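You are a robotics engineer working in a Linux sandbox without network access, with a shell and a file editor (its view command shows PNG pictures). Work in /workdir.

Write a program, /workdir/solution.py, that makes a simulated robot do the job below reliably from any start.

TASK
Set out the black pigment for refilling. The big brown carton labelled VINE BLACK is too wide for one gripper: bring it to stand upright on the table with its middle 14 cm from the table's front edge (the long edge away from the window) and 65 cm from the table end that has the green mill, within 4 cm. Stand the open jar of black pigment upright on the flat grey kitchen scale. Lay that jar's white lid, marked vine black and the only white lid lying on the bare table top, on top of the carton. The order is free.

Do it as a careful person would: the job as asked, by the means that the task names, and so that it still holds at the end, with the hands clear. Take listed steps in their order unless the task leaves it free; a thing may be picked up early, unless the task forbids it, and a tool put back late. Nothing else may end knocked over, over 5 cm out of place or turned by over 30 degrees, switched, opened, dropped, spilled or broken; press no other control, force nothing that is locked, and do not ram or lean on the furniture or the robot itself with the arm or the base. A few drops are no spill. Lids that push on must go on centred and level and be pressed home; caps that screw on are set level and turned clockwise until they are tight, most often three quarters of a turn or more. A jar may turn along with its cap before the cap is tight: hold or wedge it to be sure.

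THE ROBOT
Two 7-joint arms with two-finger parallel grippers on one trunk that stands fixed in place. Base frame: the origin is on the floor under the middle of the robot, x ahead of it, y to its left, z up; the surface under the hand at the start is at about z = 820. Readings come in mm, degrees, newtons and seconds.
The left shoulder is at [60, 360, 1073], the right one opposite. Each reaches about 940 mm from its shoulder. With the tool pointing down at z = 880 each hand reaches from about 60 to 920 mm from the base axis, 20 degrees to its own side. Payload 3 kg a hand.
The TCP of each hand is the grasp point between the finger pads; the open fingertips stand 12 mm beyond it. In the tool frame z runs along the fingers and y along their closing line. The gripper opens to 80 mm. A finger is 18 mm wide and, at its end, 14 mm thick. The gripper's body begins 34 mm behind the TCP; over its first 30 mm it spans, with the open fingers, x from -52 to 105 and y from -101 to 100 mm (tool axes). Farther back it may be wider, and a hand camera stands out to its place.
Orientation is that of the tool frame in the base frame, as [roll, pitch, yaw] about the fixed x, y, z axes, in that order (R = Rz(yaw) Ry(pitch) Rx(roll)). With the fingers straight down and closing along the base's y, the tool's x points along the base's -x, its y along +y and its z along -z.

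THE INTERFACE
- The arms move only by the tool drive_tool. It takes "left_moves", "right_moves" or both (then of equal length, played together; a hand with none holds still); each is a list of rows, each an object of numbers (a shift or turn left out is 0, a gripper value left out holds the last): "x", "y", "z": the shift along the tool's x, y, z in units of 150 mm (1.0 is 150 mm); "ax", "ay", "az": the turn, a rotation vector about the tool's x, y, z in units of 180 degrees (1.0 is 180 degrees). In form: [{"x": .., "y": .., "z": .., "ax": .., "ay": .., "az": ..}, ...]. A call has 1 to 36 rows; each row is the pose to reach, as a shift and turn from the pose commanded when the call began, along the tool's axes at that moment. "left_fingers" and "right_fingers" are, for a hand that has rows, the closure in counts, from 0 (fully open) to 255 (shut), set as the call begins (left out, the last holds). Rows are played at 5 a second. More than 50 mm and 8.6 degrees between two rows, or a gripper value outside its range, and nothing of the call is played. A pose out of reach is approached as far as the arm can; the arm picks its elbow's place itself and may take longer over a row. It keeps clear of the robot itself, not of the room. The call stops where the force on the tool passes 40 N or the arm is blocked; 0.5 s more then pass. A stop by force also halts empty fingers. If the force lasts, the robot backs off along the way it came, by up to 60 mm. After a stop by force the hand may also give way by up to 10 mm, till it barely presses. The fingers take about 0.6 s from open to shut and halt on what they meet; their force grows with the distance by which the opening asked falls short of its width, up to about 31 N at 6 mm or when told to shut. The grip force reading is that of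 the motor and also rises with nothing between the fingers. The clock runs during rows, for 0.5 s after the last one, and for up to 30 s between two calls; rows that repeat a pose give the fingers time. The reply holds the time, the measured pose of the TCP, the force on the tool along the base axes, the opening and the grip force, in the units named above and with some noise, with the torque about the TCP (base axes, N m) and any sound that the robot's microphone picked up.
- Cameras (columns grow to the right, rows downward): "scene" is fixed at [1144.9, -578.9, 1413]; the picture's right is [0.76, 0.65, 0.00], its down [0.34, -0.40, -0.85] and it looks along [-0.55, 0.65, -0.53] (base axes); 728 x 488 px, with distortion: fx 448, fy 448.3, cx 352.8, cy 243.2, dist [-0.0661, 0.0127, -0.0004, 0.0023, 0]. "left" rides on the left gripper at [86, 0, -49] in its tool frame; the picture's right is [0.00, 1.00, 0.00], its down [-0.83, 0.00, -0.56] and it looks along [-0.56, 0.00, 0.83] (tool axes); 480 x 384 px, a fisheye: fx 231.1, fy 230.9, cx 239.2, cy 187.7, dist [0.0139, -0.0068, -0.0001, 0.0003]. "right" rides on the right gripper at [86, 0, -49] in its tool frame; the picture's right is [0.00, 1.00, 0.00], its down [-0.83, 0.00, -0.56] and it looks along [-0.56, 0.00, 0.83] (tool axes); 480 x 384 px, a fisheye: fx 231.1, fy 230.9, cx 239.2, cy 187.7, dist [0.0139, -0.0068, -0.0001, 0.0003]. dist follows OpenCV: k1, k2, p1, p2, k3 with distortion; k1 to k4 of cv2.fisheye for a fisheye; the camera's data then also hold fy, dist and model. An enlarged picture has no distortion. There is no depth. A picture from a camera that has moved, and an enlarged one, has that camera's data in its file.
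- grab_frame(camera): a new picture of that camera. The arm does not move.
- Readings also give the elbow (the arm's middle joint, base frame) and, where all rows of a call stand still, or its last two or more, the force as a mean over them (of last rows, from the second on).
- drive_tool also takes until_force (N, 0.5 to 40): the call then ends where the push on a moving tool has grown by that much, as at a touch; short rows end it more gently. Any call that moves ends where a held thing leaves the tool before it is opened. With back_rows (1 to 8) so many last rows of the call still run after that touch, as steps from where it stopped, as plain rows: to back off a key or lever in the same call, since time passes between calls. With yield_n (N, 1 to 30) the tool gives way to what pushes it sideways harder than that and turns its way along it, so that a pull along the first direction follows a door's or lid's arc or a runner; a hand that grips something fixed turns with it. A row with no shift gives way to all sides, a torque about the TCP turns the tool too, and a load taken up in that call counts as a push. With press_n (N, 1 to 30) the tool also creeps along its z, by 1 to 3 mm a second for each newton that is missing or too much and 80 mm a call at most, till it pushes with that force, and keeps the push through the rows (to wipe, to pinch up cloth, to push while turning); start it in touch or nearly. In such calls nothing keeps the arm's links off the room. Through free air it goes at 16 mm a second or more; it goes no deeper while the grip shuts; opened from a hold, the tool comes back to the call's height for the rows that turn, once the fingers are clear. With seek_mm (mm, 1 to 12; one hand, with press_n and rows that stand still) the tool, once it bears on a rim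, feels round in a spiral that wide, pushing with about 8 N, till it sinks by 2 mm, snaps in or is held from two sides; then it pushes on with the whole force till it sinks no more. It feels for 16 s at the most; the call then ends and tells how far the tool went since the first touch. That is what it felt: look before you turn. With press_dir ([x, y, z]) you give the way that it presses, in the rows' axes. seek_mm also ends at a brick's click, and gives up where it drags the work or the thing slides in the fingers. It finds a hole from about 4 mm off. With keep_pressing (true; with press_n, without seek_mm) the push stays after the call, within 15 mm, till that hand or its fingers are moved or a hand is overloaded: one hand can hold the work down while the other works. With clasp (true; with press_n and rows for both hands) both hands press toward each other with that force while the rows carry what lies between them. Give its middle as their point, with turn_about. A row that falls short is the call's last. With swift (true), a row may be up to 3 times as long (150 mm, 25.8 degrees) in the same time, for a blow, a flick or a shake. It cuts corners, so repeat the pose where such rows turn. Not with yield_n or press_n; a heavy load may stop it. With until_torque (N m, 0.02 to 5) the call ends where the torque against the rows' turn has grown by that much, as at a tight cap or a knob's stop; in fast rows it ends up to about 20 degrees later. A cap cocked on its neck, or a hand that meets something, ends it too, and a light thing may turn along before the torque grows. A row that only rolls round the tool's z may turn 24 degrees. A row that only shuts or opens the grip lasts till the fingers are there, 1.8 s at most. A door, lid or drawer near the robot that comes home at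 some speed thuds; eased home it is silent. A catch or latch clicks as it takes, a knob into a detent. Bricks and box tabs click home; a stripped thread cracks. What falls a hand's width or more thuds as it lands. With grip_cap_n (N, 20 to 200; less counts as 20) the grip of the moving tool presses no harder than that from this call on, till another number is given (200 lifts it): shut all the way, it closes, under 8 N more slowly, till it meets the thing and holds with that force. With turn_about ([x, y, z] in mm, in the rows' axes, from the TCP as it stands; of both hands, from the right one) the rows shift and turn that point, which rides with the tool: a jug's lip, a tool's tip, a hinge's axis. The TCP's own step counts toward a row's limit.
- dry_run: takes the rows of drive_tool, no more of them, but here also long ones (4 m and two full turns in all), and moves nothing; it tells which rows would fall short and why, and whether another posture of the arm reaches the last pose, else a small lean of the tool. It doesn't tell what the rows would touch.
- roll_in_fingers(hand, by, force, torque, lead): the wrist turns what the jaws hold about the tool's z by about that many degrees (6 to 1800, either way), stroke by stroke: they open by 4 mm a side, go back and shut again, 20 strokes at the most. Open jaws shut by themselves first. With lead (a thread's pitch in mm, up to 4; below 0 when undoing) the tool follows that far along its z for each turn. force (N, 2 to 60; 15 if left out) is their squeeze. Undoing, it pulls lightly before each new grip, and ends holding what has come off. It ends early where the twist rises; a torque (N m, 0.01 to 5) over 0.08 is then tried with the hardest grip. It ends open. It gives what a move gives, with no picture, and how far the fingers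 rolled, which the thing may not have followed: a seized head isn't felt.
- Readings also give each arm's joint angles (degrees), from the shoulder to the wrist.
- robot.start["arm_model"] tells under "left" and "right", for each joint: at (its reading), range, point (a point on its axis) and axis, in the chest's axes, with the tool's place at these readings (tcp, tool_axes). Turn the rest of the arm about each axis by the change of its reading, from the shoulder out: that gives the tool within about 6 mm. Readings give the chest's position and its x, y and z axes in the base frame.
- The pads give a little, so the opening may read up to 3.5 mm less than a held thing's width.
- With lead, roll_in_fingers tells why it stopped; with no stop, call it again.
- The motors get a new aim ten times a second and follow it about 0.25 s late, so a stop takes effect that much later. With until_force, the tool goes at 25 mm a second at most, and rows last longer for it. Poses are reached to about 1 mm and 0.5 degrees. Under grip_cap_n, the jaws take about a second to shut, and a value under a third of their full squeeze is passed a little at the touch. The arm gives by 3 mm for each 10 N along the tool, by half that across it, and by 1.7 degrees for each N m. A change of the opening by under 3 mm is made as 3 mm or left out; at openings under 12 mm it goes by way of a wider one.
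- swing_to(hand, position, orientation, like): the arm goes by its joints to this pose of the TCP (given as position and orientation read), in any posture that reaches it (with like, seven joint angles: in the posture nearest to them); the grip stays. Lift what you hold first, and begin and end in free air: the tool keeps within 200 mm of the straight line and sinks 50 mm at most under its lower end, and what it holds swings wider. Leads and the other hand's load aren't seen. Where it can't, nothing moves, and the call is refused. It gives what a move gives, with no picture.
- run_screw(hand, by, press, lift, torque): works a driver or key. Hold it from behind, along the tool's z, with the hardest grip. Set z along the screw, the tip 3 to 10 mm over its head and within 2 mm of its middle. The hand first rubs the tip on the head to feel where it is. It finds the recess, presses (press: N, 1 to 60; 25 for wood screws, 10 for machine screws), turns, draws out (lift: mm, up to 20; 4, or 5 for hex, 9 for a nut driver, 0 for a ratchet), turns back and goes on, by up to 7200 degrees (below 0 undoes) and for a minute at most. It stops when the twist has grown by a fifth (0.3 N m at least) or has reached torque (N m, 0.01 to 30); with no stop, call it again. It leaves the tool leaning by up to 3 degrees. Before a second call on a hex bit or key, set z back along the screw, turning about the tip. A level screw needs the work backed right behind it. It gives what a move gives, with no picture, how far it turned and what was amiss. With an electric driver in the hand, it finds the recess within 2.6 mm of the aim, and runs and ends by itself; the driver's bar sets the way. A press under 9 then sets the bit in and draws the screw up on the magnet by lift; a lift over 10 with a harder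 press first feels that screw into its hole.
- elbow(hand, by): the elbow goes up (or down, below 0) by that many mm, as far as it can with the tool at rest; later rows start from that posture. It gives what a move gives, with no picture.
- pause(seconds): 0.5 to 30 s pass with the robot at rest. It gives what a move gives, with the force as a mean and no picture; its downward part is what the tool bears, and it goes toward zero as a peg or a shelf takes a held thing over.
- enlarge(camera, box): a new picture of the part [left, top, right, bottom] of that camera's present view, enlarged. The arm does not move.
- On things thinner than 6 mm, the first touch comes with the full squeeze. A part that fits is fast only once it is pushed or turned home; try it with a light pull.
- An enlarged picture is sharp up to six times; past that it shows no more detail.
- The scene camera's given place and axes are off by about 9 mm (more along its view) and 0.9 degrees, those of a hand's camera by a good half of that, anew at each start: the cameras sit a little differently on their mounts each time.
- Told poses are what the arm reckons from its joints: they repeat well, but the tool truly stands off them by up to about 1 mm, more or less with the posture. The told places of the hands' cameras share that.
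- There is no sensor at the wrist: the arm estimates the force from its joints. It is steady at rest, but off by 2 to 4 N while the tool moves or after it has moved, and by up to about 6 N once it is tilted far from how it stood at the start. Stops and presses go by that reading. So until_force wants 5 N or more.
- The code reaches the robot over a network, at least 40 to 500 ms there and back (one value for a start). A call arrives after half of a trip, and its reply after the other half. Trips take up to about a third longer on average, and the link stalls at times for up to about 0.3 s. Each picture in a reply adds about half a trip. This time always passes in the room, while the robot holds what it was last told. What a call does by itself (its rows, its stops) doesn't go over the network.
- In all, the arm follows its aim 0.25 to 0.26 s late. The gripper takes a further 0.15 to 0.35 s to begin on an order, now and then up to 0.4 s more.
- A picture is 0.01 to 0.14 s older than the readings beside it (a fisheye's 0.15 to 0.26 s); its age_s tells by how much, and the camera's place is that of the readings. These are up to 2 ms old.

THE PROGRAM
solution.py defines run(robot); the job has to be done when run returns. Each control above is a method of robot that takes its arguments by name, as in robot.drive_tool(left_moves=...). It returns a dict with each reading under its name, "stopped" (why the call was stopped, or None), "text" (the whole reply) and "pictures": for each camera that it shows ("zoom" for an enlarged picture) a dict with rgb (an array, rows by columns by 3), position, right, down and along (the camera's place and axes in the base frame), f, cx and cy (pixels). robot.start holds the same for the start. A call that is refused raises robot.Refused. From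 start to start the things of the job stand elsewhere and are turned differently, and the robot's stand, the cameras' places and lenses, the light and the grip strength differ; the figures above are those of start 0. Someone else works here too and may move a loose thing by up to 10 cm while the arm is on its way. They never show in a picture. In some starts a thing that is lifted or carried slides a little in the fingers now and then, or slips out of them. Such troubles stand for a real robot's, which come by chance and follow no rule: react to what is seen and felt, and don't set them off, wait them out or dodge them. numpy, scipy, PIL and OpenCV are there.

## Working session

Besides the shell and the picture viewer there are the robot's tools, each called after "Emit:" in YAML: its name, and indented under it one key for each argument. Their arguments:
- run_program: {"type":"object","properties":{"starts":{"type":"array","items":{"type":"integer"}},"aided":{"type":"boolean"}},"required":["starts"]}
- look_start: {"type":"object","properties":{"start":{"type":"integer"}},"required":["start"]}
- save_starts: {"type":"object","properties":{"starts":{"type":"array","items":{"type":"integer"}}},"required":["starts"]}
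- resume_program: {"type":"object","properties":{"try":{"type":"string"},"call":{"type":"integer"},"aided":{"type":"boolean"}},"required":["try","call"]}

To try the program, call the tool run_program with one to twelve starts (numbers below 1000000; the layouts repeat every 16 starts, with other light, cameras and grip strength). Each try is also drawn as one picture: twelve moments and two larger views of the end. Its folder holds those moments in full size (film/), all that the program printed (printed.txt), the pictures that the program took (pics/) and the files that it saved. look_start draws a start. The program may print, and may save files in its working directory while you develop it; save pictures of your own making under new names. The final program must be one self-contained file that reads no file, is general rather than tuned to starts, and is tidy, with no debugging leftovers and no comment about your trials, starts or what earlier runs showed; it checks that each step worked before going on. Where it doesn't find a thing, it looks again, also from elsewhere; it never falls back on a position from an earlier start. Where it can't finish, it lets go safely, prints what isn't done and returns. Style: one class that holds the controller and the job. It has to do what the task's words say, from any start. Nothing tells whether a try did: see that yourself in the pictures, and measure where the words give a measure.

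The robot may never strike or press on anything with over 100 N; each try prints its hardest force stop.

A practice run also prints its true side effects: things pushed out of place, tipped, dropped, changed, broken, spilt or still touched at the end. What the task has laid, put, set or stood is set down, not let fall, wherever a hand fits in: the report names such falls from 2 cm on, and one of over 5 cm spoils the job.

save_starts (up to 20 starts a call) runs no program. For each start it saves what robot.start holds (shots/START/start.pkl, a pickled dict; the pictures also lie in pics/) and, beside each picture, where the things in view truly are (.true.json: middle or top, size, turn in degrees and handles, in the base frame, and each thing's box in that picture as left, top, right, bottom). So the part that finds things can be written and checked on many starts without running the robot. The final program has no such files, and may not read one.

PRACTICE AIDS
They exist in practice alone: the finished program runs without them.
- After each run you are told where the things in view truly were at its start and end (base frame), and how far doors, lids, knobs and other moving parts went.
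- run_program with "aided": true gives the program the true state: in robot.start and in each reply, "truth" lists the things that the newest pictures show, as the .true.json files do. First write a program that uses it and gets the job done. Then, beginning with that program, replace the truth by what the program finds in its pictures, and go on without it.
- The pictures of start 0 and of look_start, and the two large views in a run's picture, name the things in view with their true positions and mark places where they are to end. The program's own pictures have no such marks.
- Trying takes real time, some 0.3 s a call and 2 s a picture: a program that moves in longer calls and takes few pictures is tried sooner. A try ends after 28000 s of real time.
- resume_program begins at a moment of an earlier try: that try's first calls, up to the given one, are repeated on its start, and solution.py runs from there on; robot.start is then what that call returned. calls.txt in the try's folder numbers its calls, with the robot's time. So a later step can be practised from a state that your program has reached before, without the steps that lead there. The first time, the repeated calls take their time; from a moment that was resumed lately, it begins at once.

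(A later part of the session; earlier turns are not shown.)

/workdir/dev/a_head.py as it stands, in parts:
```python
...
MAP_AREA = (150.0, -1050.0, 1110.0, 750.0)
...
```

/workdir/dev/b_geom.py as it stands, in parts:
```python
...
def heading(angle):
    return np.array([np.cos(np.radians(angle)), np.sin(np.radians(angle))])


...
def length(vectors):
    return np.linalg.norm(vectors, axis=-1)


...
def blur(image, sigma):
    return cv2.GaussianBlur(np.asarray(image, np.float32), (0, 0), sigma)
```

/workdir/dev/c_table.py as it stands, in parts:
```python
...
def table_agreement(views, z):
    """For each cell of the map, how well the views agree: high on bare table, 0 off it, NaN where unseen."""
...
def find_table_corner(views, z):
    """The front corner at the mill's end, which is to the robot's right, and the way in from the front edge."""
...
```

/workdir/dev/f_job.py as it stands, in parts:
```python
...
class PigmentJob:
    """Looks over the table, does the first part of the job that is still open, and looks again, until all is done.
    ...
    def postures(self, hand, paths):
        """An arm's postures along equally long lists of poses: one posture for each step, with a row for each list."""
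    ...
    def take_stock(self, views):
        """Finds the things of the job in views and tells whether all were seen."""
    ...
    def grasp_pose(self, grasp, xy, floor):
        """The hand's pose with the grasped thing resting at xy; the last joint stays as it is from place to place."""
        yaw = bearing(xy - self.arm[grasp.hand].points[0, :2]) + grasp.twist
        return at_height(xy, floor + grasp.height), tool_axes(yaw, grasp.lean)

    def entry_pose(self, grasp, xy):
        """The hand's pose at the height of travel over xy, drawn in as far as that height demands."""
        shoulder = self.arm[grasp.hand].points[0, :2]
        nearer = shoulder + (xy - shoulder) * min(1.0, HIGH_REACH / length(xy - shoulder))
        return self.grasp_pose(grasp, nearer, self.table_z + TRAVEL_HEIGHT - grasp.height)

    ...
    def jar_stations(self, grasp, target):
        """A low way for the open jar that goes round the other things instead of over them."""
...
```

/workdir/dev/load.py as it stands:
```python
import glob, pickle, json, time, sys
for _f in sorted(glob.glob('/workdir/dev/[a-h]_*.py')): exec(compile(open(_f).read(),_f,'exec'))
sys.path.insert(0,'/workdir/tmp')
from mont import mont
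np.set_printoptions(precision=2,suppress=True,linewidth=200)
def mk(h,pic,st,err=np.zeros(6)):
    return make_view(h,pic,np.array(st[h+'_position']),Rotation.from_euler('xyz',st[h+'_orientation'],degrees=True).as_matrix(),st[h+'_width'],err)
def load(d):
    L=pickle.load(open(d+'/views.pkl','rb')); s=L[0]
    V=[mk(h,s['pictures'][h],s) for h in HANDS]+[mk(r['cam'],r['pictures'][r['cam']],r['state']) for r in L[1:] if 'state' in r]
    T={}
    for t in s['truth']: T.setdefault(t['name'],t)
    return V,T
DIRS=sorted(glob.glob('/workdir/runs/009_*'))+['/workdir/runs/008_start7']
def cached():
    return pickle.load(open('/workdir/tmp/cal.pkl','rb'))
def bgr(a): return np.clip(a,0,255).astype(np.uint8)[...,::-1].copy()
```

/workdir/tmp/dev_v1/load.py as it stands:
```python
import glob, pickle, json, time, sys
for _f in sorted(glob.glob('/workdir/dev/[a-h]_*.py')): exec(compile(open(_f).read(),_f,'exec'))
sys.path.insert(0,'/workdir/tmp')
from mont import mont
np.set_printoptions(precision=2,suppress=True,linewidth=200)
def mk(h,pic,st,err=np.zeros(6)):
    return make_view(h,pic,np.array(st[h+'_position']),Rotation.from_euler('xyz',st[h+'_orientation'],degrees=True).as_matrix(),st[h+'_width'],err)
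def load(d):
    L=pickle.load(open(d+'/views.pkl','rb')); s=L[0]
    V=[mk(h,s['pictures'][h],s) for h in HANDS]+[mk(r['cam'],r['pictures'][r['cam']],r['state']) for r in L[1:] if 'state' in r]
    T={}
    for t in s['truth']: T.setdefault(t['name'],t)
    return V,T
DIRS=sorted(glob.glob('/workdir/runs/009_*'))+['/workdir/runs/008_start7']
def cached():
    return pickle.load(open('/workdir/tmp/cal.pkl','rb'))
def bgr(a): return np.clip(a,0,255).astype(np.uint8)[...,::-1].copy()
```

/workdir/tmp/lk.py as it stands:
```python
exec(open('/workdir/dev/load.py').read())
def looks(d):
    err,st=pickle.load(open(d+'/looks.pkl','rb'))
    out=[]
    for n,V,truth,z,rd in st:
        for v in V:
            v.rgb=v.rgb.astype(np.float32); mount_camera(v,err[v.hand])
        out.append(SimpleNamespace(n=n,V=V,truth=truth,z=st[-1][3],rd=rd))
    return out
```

```bash
cd /workdir; for s in 1 2 3 4 6 15; do echo == $s; grep -E "STOCK|GRASP|CLASP|REFUSED|PRINT" runs/014_start$s/log.txt | sed -e "s/'//g; s/ z8[0-9]*//g; s/others.*//" | cut -c1-200; grep SEE runs/014_start$s/log.txt | grep -oE "find_[a-z]+ \[(None|'[^']*')" | sed -E "s/find_//; s/\['\[[^]]*\] z[0-9]+//" | tr '\n' ';'; echo; done
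```

```text
== 1
STOCK 12 goal [518.9, -147.4] | carton [547.3, 234.6] s0.96 y29.1 | scale [767.2, -222.1] s0.89 y-3.0 | jar [702.3, 247.0] s1.12 tone-1.37 | lid [751.2, -39.3] s0.80 | 
CLASP 29 45 16 76 [[547.3, 234.6], [540.2, 139.1], [533.1, 43.6], [526.0, -51.9], [518.9, -147.4]]
STOCK 4 goal [518.9, -147.4] | carton [513.3, -150.0] s0.95 y33.3 | scale [768.5, -221.4] s0.89 y-2.9 | jar [701.8, 247.0] s1.26 tone-1.32 | lid [751.1, -39.2] s0.91 | 
GRASP to [513.3, -150.0] {hand: right, twist: 90.0, lean: 0.0, opening: 80.0, cost: 0.4, height: 13.5} 0.8s
STOCK 4 goal [518.9, -147.4] | carton [513.3, -150.0] s0.95 y33.3 | scale [768.5, -221.4] s0.89 y-2.9 | jar [701.8, 247.0] s1.29 tone-1.32 | lid [513.4, -148.4] z1010 s0.70 | 
GRASP to [786.4, -222.3] None 0.5s
GRASP to [740.0, -30.0] {hand: left, twist: 350.0, lean: 0.0, opening: 68.0, cost: 11.2, height: 26.0} 1.1s
STOCK 4 goal [518.9, -147.4] | carton [513.3, -149.3] s0.95 y32.8 | scale [768.5, -220.7] s0.89 y-2.8 | jar [739.8, -29.0] s1.20 tone-1.07 | lid [513.5, -148.3] z1010 s0.70 | 
GRASP to [786.4, -221.6] {hand: right, twist: 20.0, lean: 0.0, opening: 80.0, cost: 0.1, height: 26.0} 0.5s
STOCK 4 goal [518.9, -147.4] | carton [513.3, -149.9] s0.95 y33.3 | scale [768.5, -220.7] s0.89 y-2.7 | jar [787.5, -221.2] s1.40 tone-1.13 | lid [513.6, -148.5] z1010 s0.71 | 
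PRINT Done.
carton  s0.95 y29.6';carton  s0.95 y28.2';lids  s0.99';lids  s0.98';carton  s0.88 y32.8';jars  s1.53 tone-1.23';jars  s1.57 tone-1.08';jars  s1.31 tone-1.12';jars  s1.34 tone-1.03';scale  s0.87 y-4.6';
== 2
STOCK 12 goal [522.0, -97.0] | carton [555.8, 122.0] s0.97 y54.4 | scale [766.3, -172.7] s0.90 y-3.0 | jar [730.9, 464.0] s0.98 tone-1.07 | lid [750.8, 9.0] s0.60 | 
CLASP 54 45 -16 76 [[555.8, 122.0], [538.9, 12.5], [522.0, -97.0]]
PRINT Setback with the carton at its place: the carton is not where it was
STOCK 4 goal [522.0, -97.0] | carton [607.4, 117.8] s0.96 y50.8 | scale [766.3, -171.9] s0.83 y-2.9 | jar [730.9, 464.0] s1.02 tone-1.13 | lid [750.4, 9.5] s0.79 | 
CLASP 51 45 16 76 [[607.4, 117.8], [564.7, 10.4], [522.0, -97.0]]
STOCK 4 goal [522.0, -97.0] | carton [521.1, -98.7] s0.96 y55.8 | scale [763.5, -170.4] s0.90 y-4.8 | jar [730.4, 463.5] s1.01 tone-1.18 | lid [750.4, 9.5] s0.78 | 
GRASP to [521.1, -98.7] {hand: left, twist: 100.0, lean: -8.0, opening: 80.0, cost: 1.2, height: 14.6} 0.9s
STOCK 4 goal [522.0, -97.0] | carton [521.1, -98.7] s0.96 y55.8 | scale [766.8, -172.3] s0.84 y-2.9 | jar [730.4, 463.5] s1.02 tone-1.11 | lid [520.7, -100.2] z1010 s0.60 | 
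GRASP to [784.8, -173.2] None 0.4s
GRASP to [635.0, 105.0] {hand: left, twist: 50.0, lean: 0.0, opening: 80.0, cost: 0.0, height: 26.0} 0.4s
STOCK 4 goal [522.0, -97.0] | carton [521.1, -98.7] s0.96 y55.8 | scale [763.4, -171.1] s0.89 y-4.3 | jar [636.4, 105.5] s0.84 tone-1.10 | lid [520.9, -99.8] z1010 s0.57 | 
GRASP to [781.4, -172.4] {hand: right, twist: 10.0, lean: 0.0, opening: 80.0, cost: 0.4, height: 26.0} 1.0s
STOCK 4 goal [522.0, -97.0] | carton [521.1, -98.7] s0.95 y56.2 | scale [764.3, -170.5] s0.90 y-4.8 | jar [782.8, -172.0] s1.21 tone-1.12 | lid [520.8, -100.3] z1010 s0.60 | 
PRINT Done.
carton  s0.92 y54.9';carton  s0.95 y54.7';carton  s0.95 y52.6';carton  s0.96 y52.3';lids  s0.54';lids  s0.53';carton  s0.79 y56.2';jars  s1.09 tone-1.14';jars  s1.21 tone-1.08';jars  s1.13 tone-1.06';jars  s1.13 tone-1.00';scale  s0.86 y-3.8';
== 3
STOCK 12 goal [572.0, -96.8] | carton [581.1, 195.3] s0.97 y-9.5 | scale [817.0, -172.8] s0.90 y-3.5 | jar [741.4, 457.0] s0.87 tone-1.15 | lid [800.9, 9.5] s0.77 | 
CLASP -10 135 -16 76 [[581.1, 195.3], [578.1, 97.9], [575.1, 0.5], [572.0, -96.8]]
STOCK 4 goal [572.0, -96.8] | carton [572.5, -94.8] s0.95 y-9.1 | scale [813.6, -170.5] s0.89 y-3.8 | jar [741.9, 457.0] s0.98 tone-1.16 | lid [800.9, 9.9] s0.93 | 
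GRASP to [572.5, -94.8] {hand: left, twist: 320.0, lean: 16.0, opening: 80.0, cost: 4.3, height: 15.5} 1.0s
STOCK 4 goal [572.0, -96.8] | carton [572.5, -94.8] s0.95 y-9.1 | scale [813.4, -170.3] s0.90 y-3.8 | jar [741.4, 457.0] s1.03 tone-1.18 | lid [573.5, -93.5] z1010 s0.80 | 
GRASP to [831.4, -171.5] None 0.0s
GRASP to [695.0, 90.0] {hand: left, twist: 70.0, lean: 0.0, opening: 80.0, cost: 0.0, height: 26.0} 0.4s
STOCK 4 goal [572.0, -96.8] | carton [572.5, -95.5] s0.95 y-9.1 | scale [813.3, -170.1] s0.90 y-3.8 | jar [696.4, 90.5] s0.93 tone-1.16 | lid [573.2, -93.8] z1010 s0.79 | 
GRASP to [831.3, -171.3] {hand: right, twist: 330.0, lean: 0.0, opening: 80.0, cost: 0.9, height: 26.0} 0.5s
STOCK 4 goal [572.0, -96.8] | carton [572.5, -94.9] s0.95 y-9.5 | scale [816.6, -172.7] s0.90 y-2.8 | jar [833.1, -172.2] s1.42 tone-1.31 | lid [573.3, -93.4] z1010 s0.80 | 
PRINT Done.
carton  s0.95 y-10.0';carton  s0.95 y-10.0';lids  s1.04';lids  s1.02';carton  s0.84 y-8.7';jars  s1.23 tone-1.20';jars  s1.12 tone-1.17';jars  s1.45 tone-1.19';jars  s1.51 tone-1.11';scale  s0.80 y-4.0';
== 4
STOCK 12 goal [518.5, -96.6] | carton [519.3, 218.0] s0.96 y89.7 | scale [763.9, -172.1] s0.92 y-3.5 | jar [875.8, 426.0] s1.02 tone-1.23 | lid [749.1, 10.1] s0.75 | 
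CLASP 90 45 -24 76 [[519.3, 218.0], [519.0, 113.1], [518.8, 8.3], [518.5, -96.6]]
STOCK 4 goal [518.5, -96.6] | carton [515.0, -95.0] s0.96 y-89.4 | scale [764.5, -171.4] s0.90 y-3.4 | jar [875.8, 426.0] s1.10 tone-1.33 | lid [748.7, 10.5] s0.91 | 
GRASP to [515.0, -95.0] {hand: left, twist: 100.0, lean: -8.0, opening: 80.0, cost: 1.1, height: 14.6} 1.0s
STOCK 4 goal [518.5, -96.6] | carton [515.0, -95.0] s0.96 y-89.4 | scale [762.3, -170.0] s0.90 y-4.3 | jar [875.8, 426.0] s1.10 tone-1.28 | lid [513.7, -94.5] z1010 s0.69 | 
GRASP to [780.3, -171.3] None 0.5s
GRASP to [755.0, 15.0] {hand: left, twist: 120.0, lean: -24.0, opening: 80.0, cost: 3.7, height: 26.0} 0.5s
STOCK 4 goal [518.5, -96.6] | carton [515.3, -94.6] s0.96 y-89.9 | scale [762.8, -169.9] s0.90 y-4.3 | jar [753.8, 15.0] s0.91 tone-1.10 | lid [513.7, -94.4] z1010 s0.67 | 
GRASP to [780.8, -171.2] {hand: right, twist: 180.0, lean: 0.0, opening: 80.0, cost: 0.9, height: 26.0} 1.0s
STOCK 4 goal [518.5, -96.6] | carton [514.6, -95.3] s0.96 y-89.4 | scale [765.2, -171.3] s0.90 y-2.8 | jar [778.7, -170.8] s1.19 tone-1.22 | lid [513.4, -94.6] z1010 s0.69 | 
PRINT Done.
carton  s0.95 y88.3';carton  s0.96 y88.3';lids  s0.76';lids  s0.65';carton  s0.84 y-88.9';jars  s1.09 tone-1.26';jars  s1.19 tone-1.36';jars  s1.39 tone-1.04';jars  s1.15 tone-0.97';scale  s0.88 y-3.2';
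== 6
STOCK 12 goal [519.6, -98.7] | carton [569.1, 287.3] s0.97 y49.6 | scale [764.3, -172.0] s0.88 y-3.5 | jar [797.9, 451.0] s1.09 tone-1.23 | lid [749.4, 9.5] s0.80 | 
CLASP 50 45 -16 76 [[569.1, 287.3], [556.7, 190.8], [544.3, 94.3], [532.0, -2.2], [519.6, -98.7]]
STOCK 4 goal [519.6, -98.7] | carton [520.4, -100.0] s0.95 y47.1 | scale [763.7, -170.2] s0.89 y-4.5 | jar [798.4, 451.0] s1.19 tone-1.22 | lid [749.3, 9.9] s0.92 | 
GRASP to [520.4, -100.0] {hand: left, twist: 100.0, lean: -8.0, opening: 80.0, cost: 1.1, height: 14.6} 0.8s
STOCK 4 goal [519.6, -98.7] | carton [520.4, -100.0] s0.96 y47.0 | scale [766.3, -170.8] s0.89 y-1.6 | jar [797.9, 451.0] s1.16 tone-1.23 | lid [520.3, -101.1] z1010 s0.73 | 
GRASP to [784.3, -171.3] None 0.5s
GRASP to [755.0, 15.0] {hand: left, twist: 240.0, lean: 0.0, opening: 80.0, cost: 1.0, height: 26.0} 0.5s
STOCK 4 goal [519.6, -98.7] | carton [520.4, -99.3] s0.96 y47.5 | scale [763.0, -169.6] s0.89 y-4.0 | jar [754.4, 14.0] s1.04 tone-1.19 | lid [520.3, -100.4] z1010 s0.73 | 
GRASP to [781.0, -170.8] {hand: right, twist: 270.0, lean: 0.0, opening: 80.0, cost: 1.0, height: 26.0} 0.9s
STOCK 4 goal [519.6, -98.7] | carton [520.4, -100.7] s0.95 y47.0 | scale [766.3, -170.8] s0.84 y-2.0 | jar [781.3, -172.8] s1.32 tone-1.26 | lid [520.7, -100.9] z1010 s0.73 | 
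PRINT Done.
carton  s0.93 y49.1';carton  s0.95 y48.7';lids  s0.78';lids  s0.65';carton  s0.84 y47.8';jars  s1.29 tone-1.20';jars  s1.35 tone-1.17';jars  s1.44 tone-1.08';jars  s1.45 tone-1.12';scale  s0.85 y-4.5';
== 15
STOCK 12 goal [516.5, -99.5] | carton [561.2, 174.0] s0.98 y25.0 | scale [765.9, -171.6] s0.90 y-3.0 | jar [675.0, 364.5] s0.98 tone-1.14 | lid [751.0, 9.5] s0.70 | 
CLASP 25 45 16 76 [[561.2, 174.0], [546.3, 82.8], [531.4, -8.3], [516.5, -99.5]]
STOCK 4 goal [516.5, -99.5] | carton [512.6, -103.9] s0.94 y26.9 | scale [767.2, -171.5] s0.83 y-3.4 | jar [675.5, 364.5] s1.04 tone-1.21 | lid [751.1, 9.9] s0.84 | 
GRASP to [512.6, -103.9] {hand: left, twist: 90.0, lean: 0.0, opening: 80.0, cost: 1.2, height: 13.5} 1.0s
STOCK 4 goal [516.5, -99.5] | carton [512.6, -103.2] s0.94 y27.4 | scale [767.8, -171.5] s0.89 y-1.1 | jar [675.5, 364.5] s1.00 tone-1.19 | lid [508.3, -99.8] z1010 s0.72 | 
GRASP to [785.8, -171.8] None 0.4s
GRASP to [740.0, 15.0] {hand: left, twist: 320.0, lean: 8.0, opening: 80.0, cost: 1.8, height: 26.0} 0.5s
STOCK 4 goal [516.5, -99.5] | carton [512.5, -103.3] s0.95 y28.0 | scale [768.5, -171.4] s0.89 y-2.8 | jar [741.0, 14.0] s0.88 tone-1.09 | lid [508.3, -99.3] z1010 s0.72 | 
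GRASP to [786.5, -172.3] {hand: right, twist: 80.0, lean: 0.0, opening: 80.0, cost: 0.3, height: 26.0} 0.5s
STOCK 4 goal [516.5, -99.5] | carton [511.8, -103.3] s0.94 y27.0 | scale [766.4, -170.6] s0.82 y-4.2 | jar [787.9, -171.1] s1.15 tone-1.18 | lid [508.1, -99.6] z1010 s0.71 | 
PRINT Done.
carton  s0.94 y24.5';carton  s0.94 y23.6';lids  s0.60';lids  s0.50';carton  s0.79 y26.0';jars  s1.21 tone-1.26';jars  s1.18 tone-1.28';jars  s1.36 tone-1.16';jars  s1.36 tone-1.17';scale  s0.78 y-6.5';
```

```bash
cd /workdir; ls runs/014_start11; sed -n '150,157p' runs/014_start11/calls.txt | cut -c1-900; cat runs/014_start11/printed.txt
```

```text
calls.txt
film
film.png
log.txt
looks.pkl
pics
printed.txt
solution.py
150 309.0 s drive_tool
151 311.8 s drive_tool
152 312.6 s drive_tool
153 315.6 s drive_tool
154 316.6 s drive_tool
155 318.8 s drive_tool
156 321.0 s drive_tool
157 324.2 s drive_tool
Setback with the jar on the scale: the arm would fall short
Setback with the jar on the scale: a hand fell short of its pose
Not done: the jar on the scale
```

View /workdir/runs/014_start11/film.png

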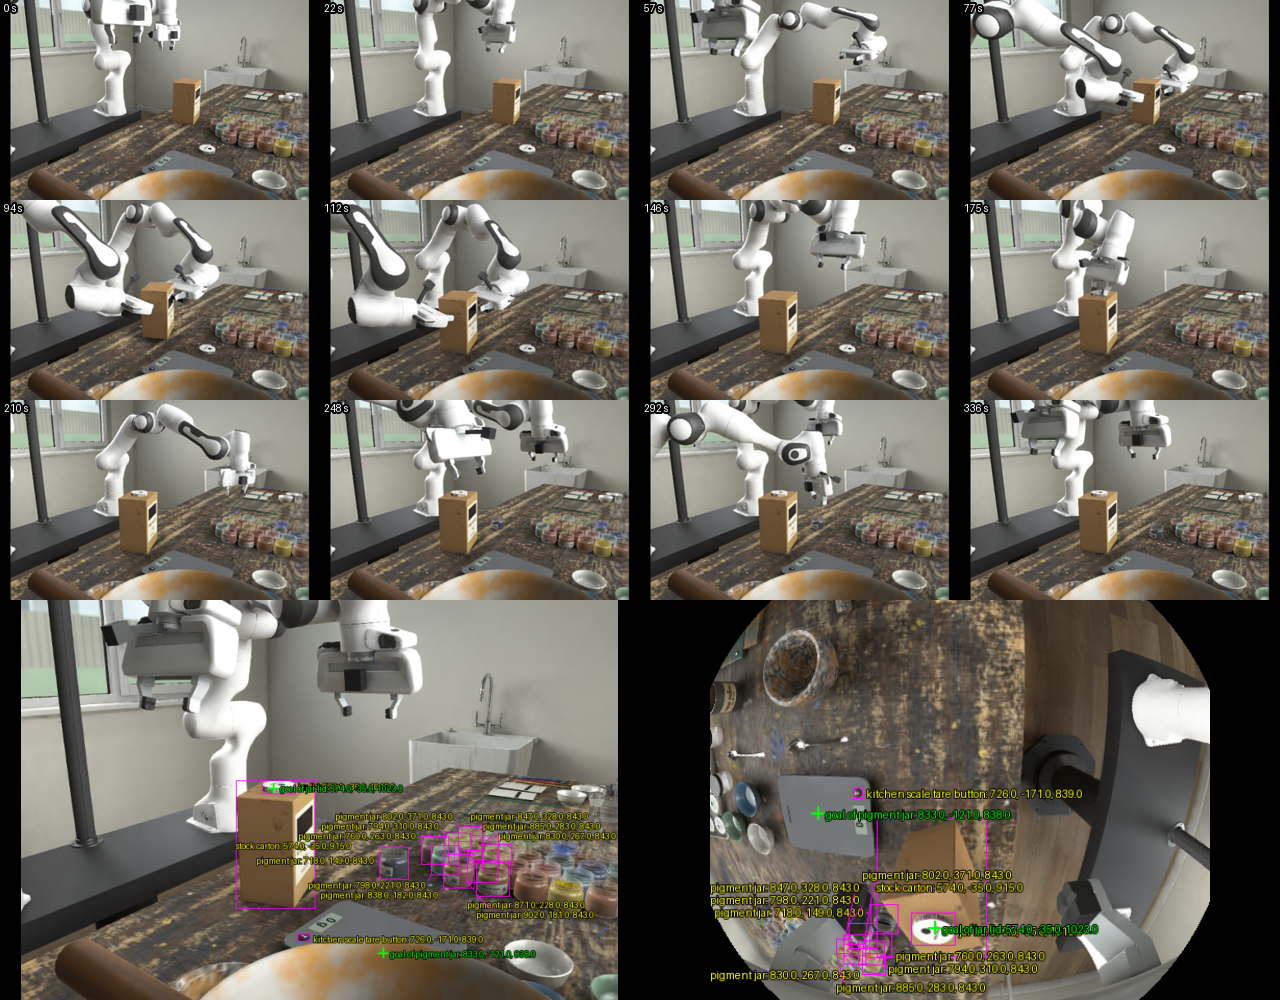

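```bash
cd /workdir; cat > tmp/t15.py <<'EOF'
exec(open('/workdir/tmp/lk.py').read())
st=pickle.load(open('shots/11/start.pkl','rb'))
class R: start=st
job=PigmentJob(R)
L=looks('runs/014_start11')
V=[v for l in L if l.n in (131,136) for v in l.V]; job.table_z=L[0].z
job.corner=SimpleNamespace(xy=np.array([573.8-140,-38.8-650]),yaw=0.)
job.take_stock(V)
for tw,le in ((40,8),(190,-8)):
    g=SimpleNamespace(hand='right',twist=tw,lean=le,opening=80,height=26.)
    S=job.jar_stations(g,job.scale.pan)
    P=job.postures('right',[[job.entry_pose(g,job.jar.xy)]+[job.grasp_pose(g,*s) for s in S]])
    for s,p in zip(S,P[1:]): print(s[0],round(s[1]),round(length(s[0]-[60,-360])),p.spare,p.joints[0].round())
print(st['arm_model']['right']['range'])
for l in L[-6:]: print(l.n,l.rd['right_joint angles'])
EOF
python3 tmp/t15.py
```

```text
[607.8 194.5] 835 779 [33.44] [ 44.  53.   1.  69.   6.  51. -44.]
[655.8 194.5] 835 814 [13.89] [ 42.  64.   0.  50.   6.  60. -44.]
[703.8 164.5] 835 830 [-1.] [ 38.  74.   0.  36.   5.  68. -43.]
[757.8  86.5] 835 828 [-1.] [ 32.  73.  -0.  36.   6.  68. -43.]
[782.43  26.97] 835 820 [8.79] [ 27.  67.  -1.  45.   7.  63. -44.]
[782.43  26.97] 853 820 [8.97] [ 27.  65.  -1.  45.   7.  64. -44.]
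[829.8 -87.5] 853 817 [11.69] [ 20.  64.  -3.  48.   8.  63. -44.]
[ 835.2  -119.56] 853 812 [15.68] [ 18.  62.  -3.  52.   9.  61. -45.]
[607.8 194.5] 835 779 [17.76] [  45.   52.    0.   72.    2.   48. -191.]
[667.8 188.5] 835 819 [14.99] [  42.   64.   -1.   51.    2.   57. -191.]
[721.8 152.5] 835 837 [-1.] [  38.   74.   -1.   36.    3.   66. -191.]
[787.8  44.5] 835 833 [-1.] [  30.   72.   -2.   36.    4.   65. -191.]
[792.86  30.44] 835 830 [3.15] [  29.   70.   -2.   39.    4.   63. -192.]
[792.86  30.44] 853 830 [3.52] [  29.   68.   -3.   40.    4.   64. -192.]
[ 841.8 -105.5] 853 822 [12.29] [  20.   64.   -4.   48.    6.   60. -193.]
[ 835.2  -119.56] 853 812 [16.08] [  20.   60.   -5.   56.    6.   57. -193.]
[[-164.0, 164.0], [-99.0, 99.0], [-164.0, 164.0], [6.0, 174.0], [-164.0, 164.0], [-33.0, 179.0], [-209.0, 119.0]]
131 [15.6, 12.4, 2.1, 101.6, -11.9, 46.2, -150.6]
136 [17.9, -8.6, 2.5, 113.5, -14.0, 80.8, -66.5]
142 [43.0, 45.2, 3.0, 70.7, -0.6, 56.2, -190.0]
145 [42.5, 49.2, 3.6, 72.2, -1.4, 50.8, -189.8]
162 [20.2, 12.5, -2.8, 101.4, -10.5, 46.3, -151.7]
167 [22.8, -8.7, -2.0, 113.5, -14.7, 80.7, -66.1]
```

```bash
cd /workdir; cat > tmp/t16.py <<'EOF'
exec(open('/workdir/tmp/lk.py').read())
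ims=[]
for d in sys.argv[1:]:
    L=looks(d); V=[v for l in L[:5] for v in l.V]; z=L[0].z
    tf=[t for l in L for t in l.truth if t['name']=='table front'][0]['top']
    A=table_agreement(V,z); c=find_table_corner(V,z)
    true=np.array(tf[:2])-[125,1000]
    print(d,c.xy-true,c.yaw,z)
    im=np.where(np.isfinite(A),blur(np.nan_to_num(A),1.5)*200+55,0)
    im=cv2.resize(cv2.cvtColor(np.clip(im,0,255).astype(np.uint8),cv2.COLOR_GRAY2BGR),None,fx=2,fy=2)
    px=lambda p:(int(p[1]-MAP_AREA[1]),int(p[0]-MAP_AREA[0]))
    for a in (0,90):
        cv2.line(im,px(c.xy),px(c.xy+2000*heading(c.yaw+a)),(0,0,255),1)
        cv2.line(im,px(true),px(true+2000*heading(a)),(0,255,0),1)
    ims.append(im[150:750])
cv2.imwrite('tmp/m.png',np.vstack(ims))
EOF
python3 tmp/t16.py runs/013_start0 runs/014_start11
```

```text
runs/013_start0 [11.8 -4.4] 0.25 819.4950814865047
runs/014_start11 [ 6.6  10.62] 0.25 820.0795777716294
```

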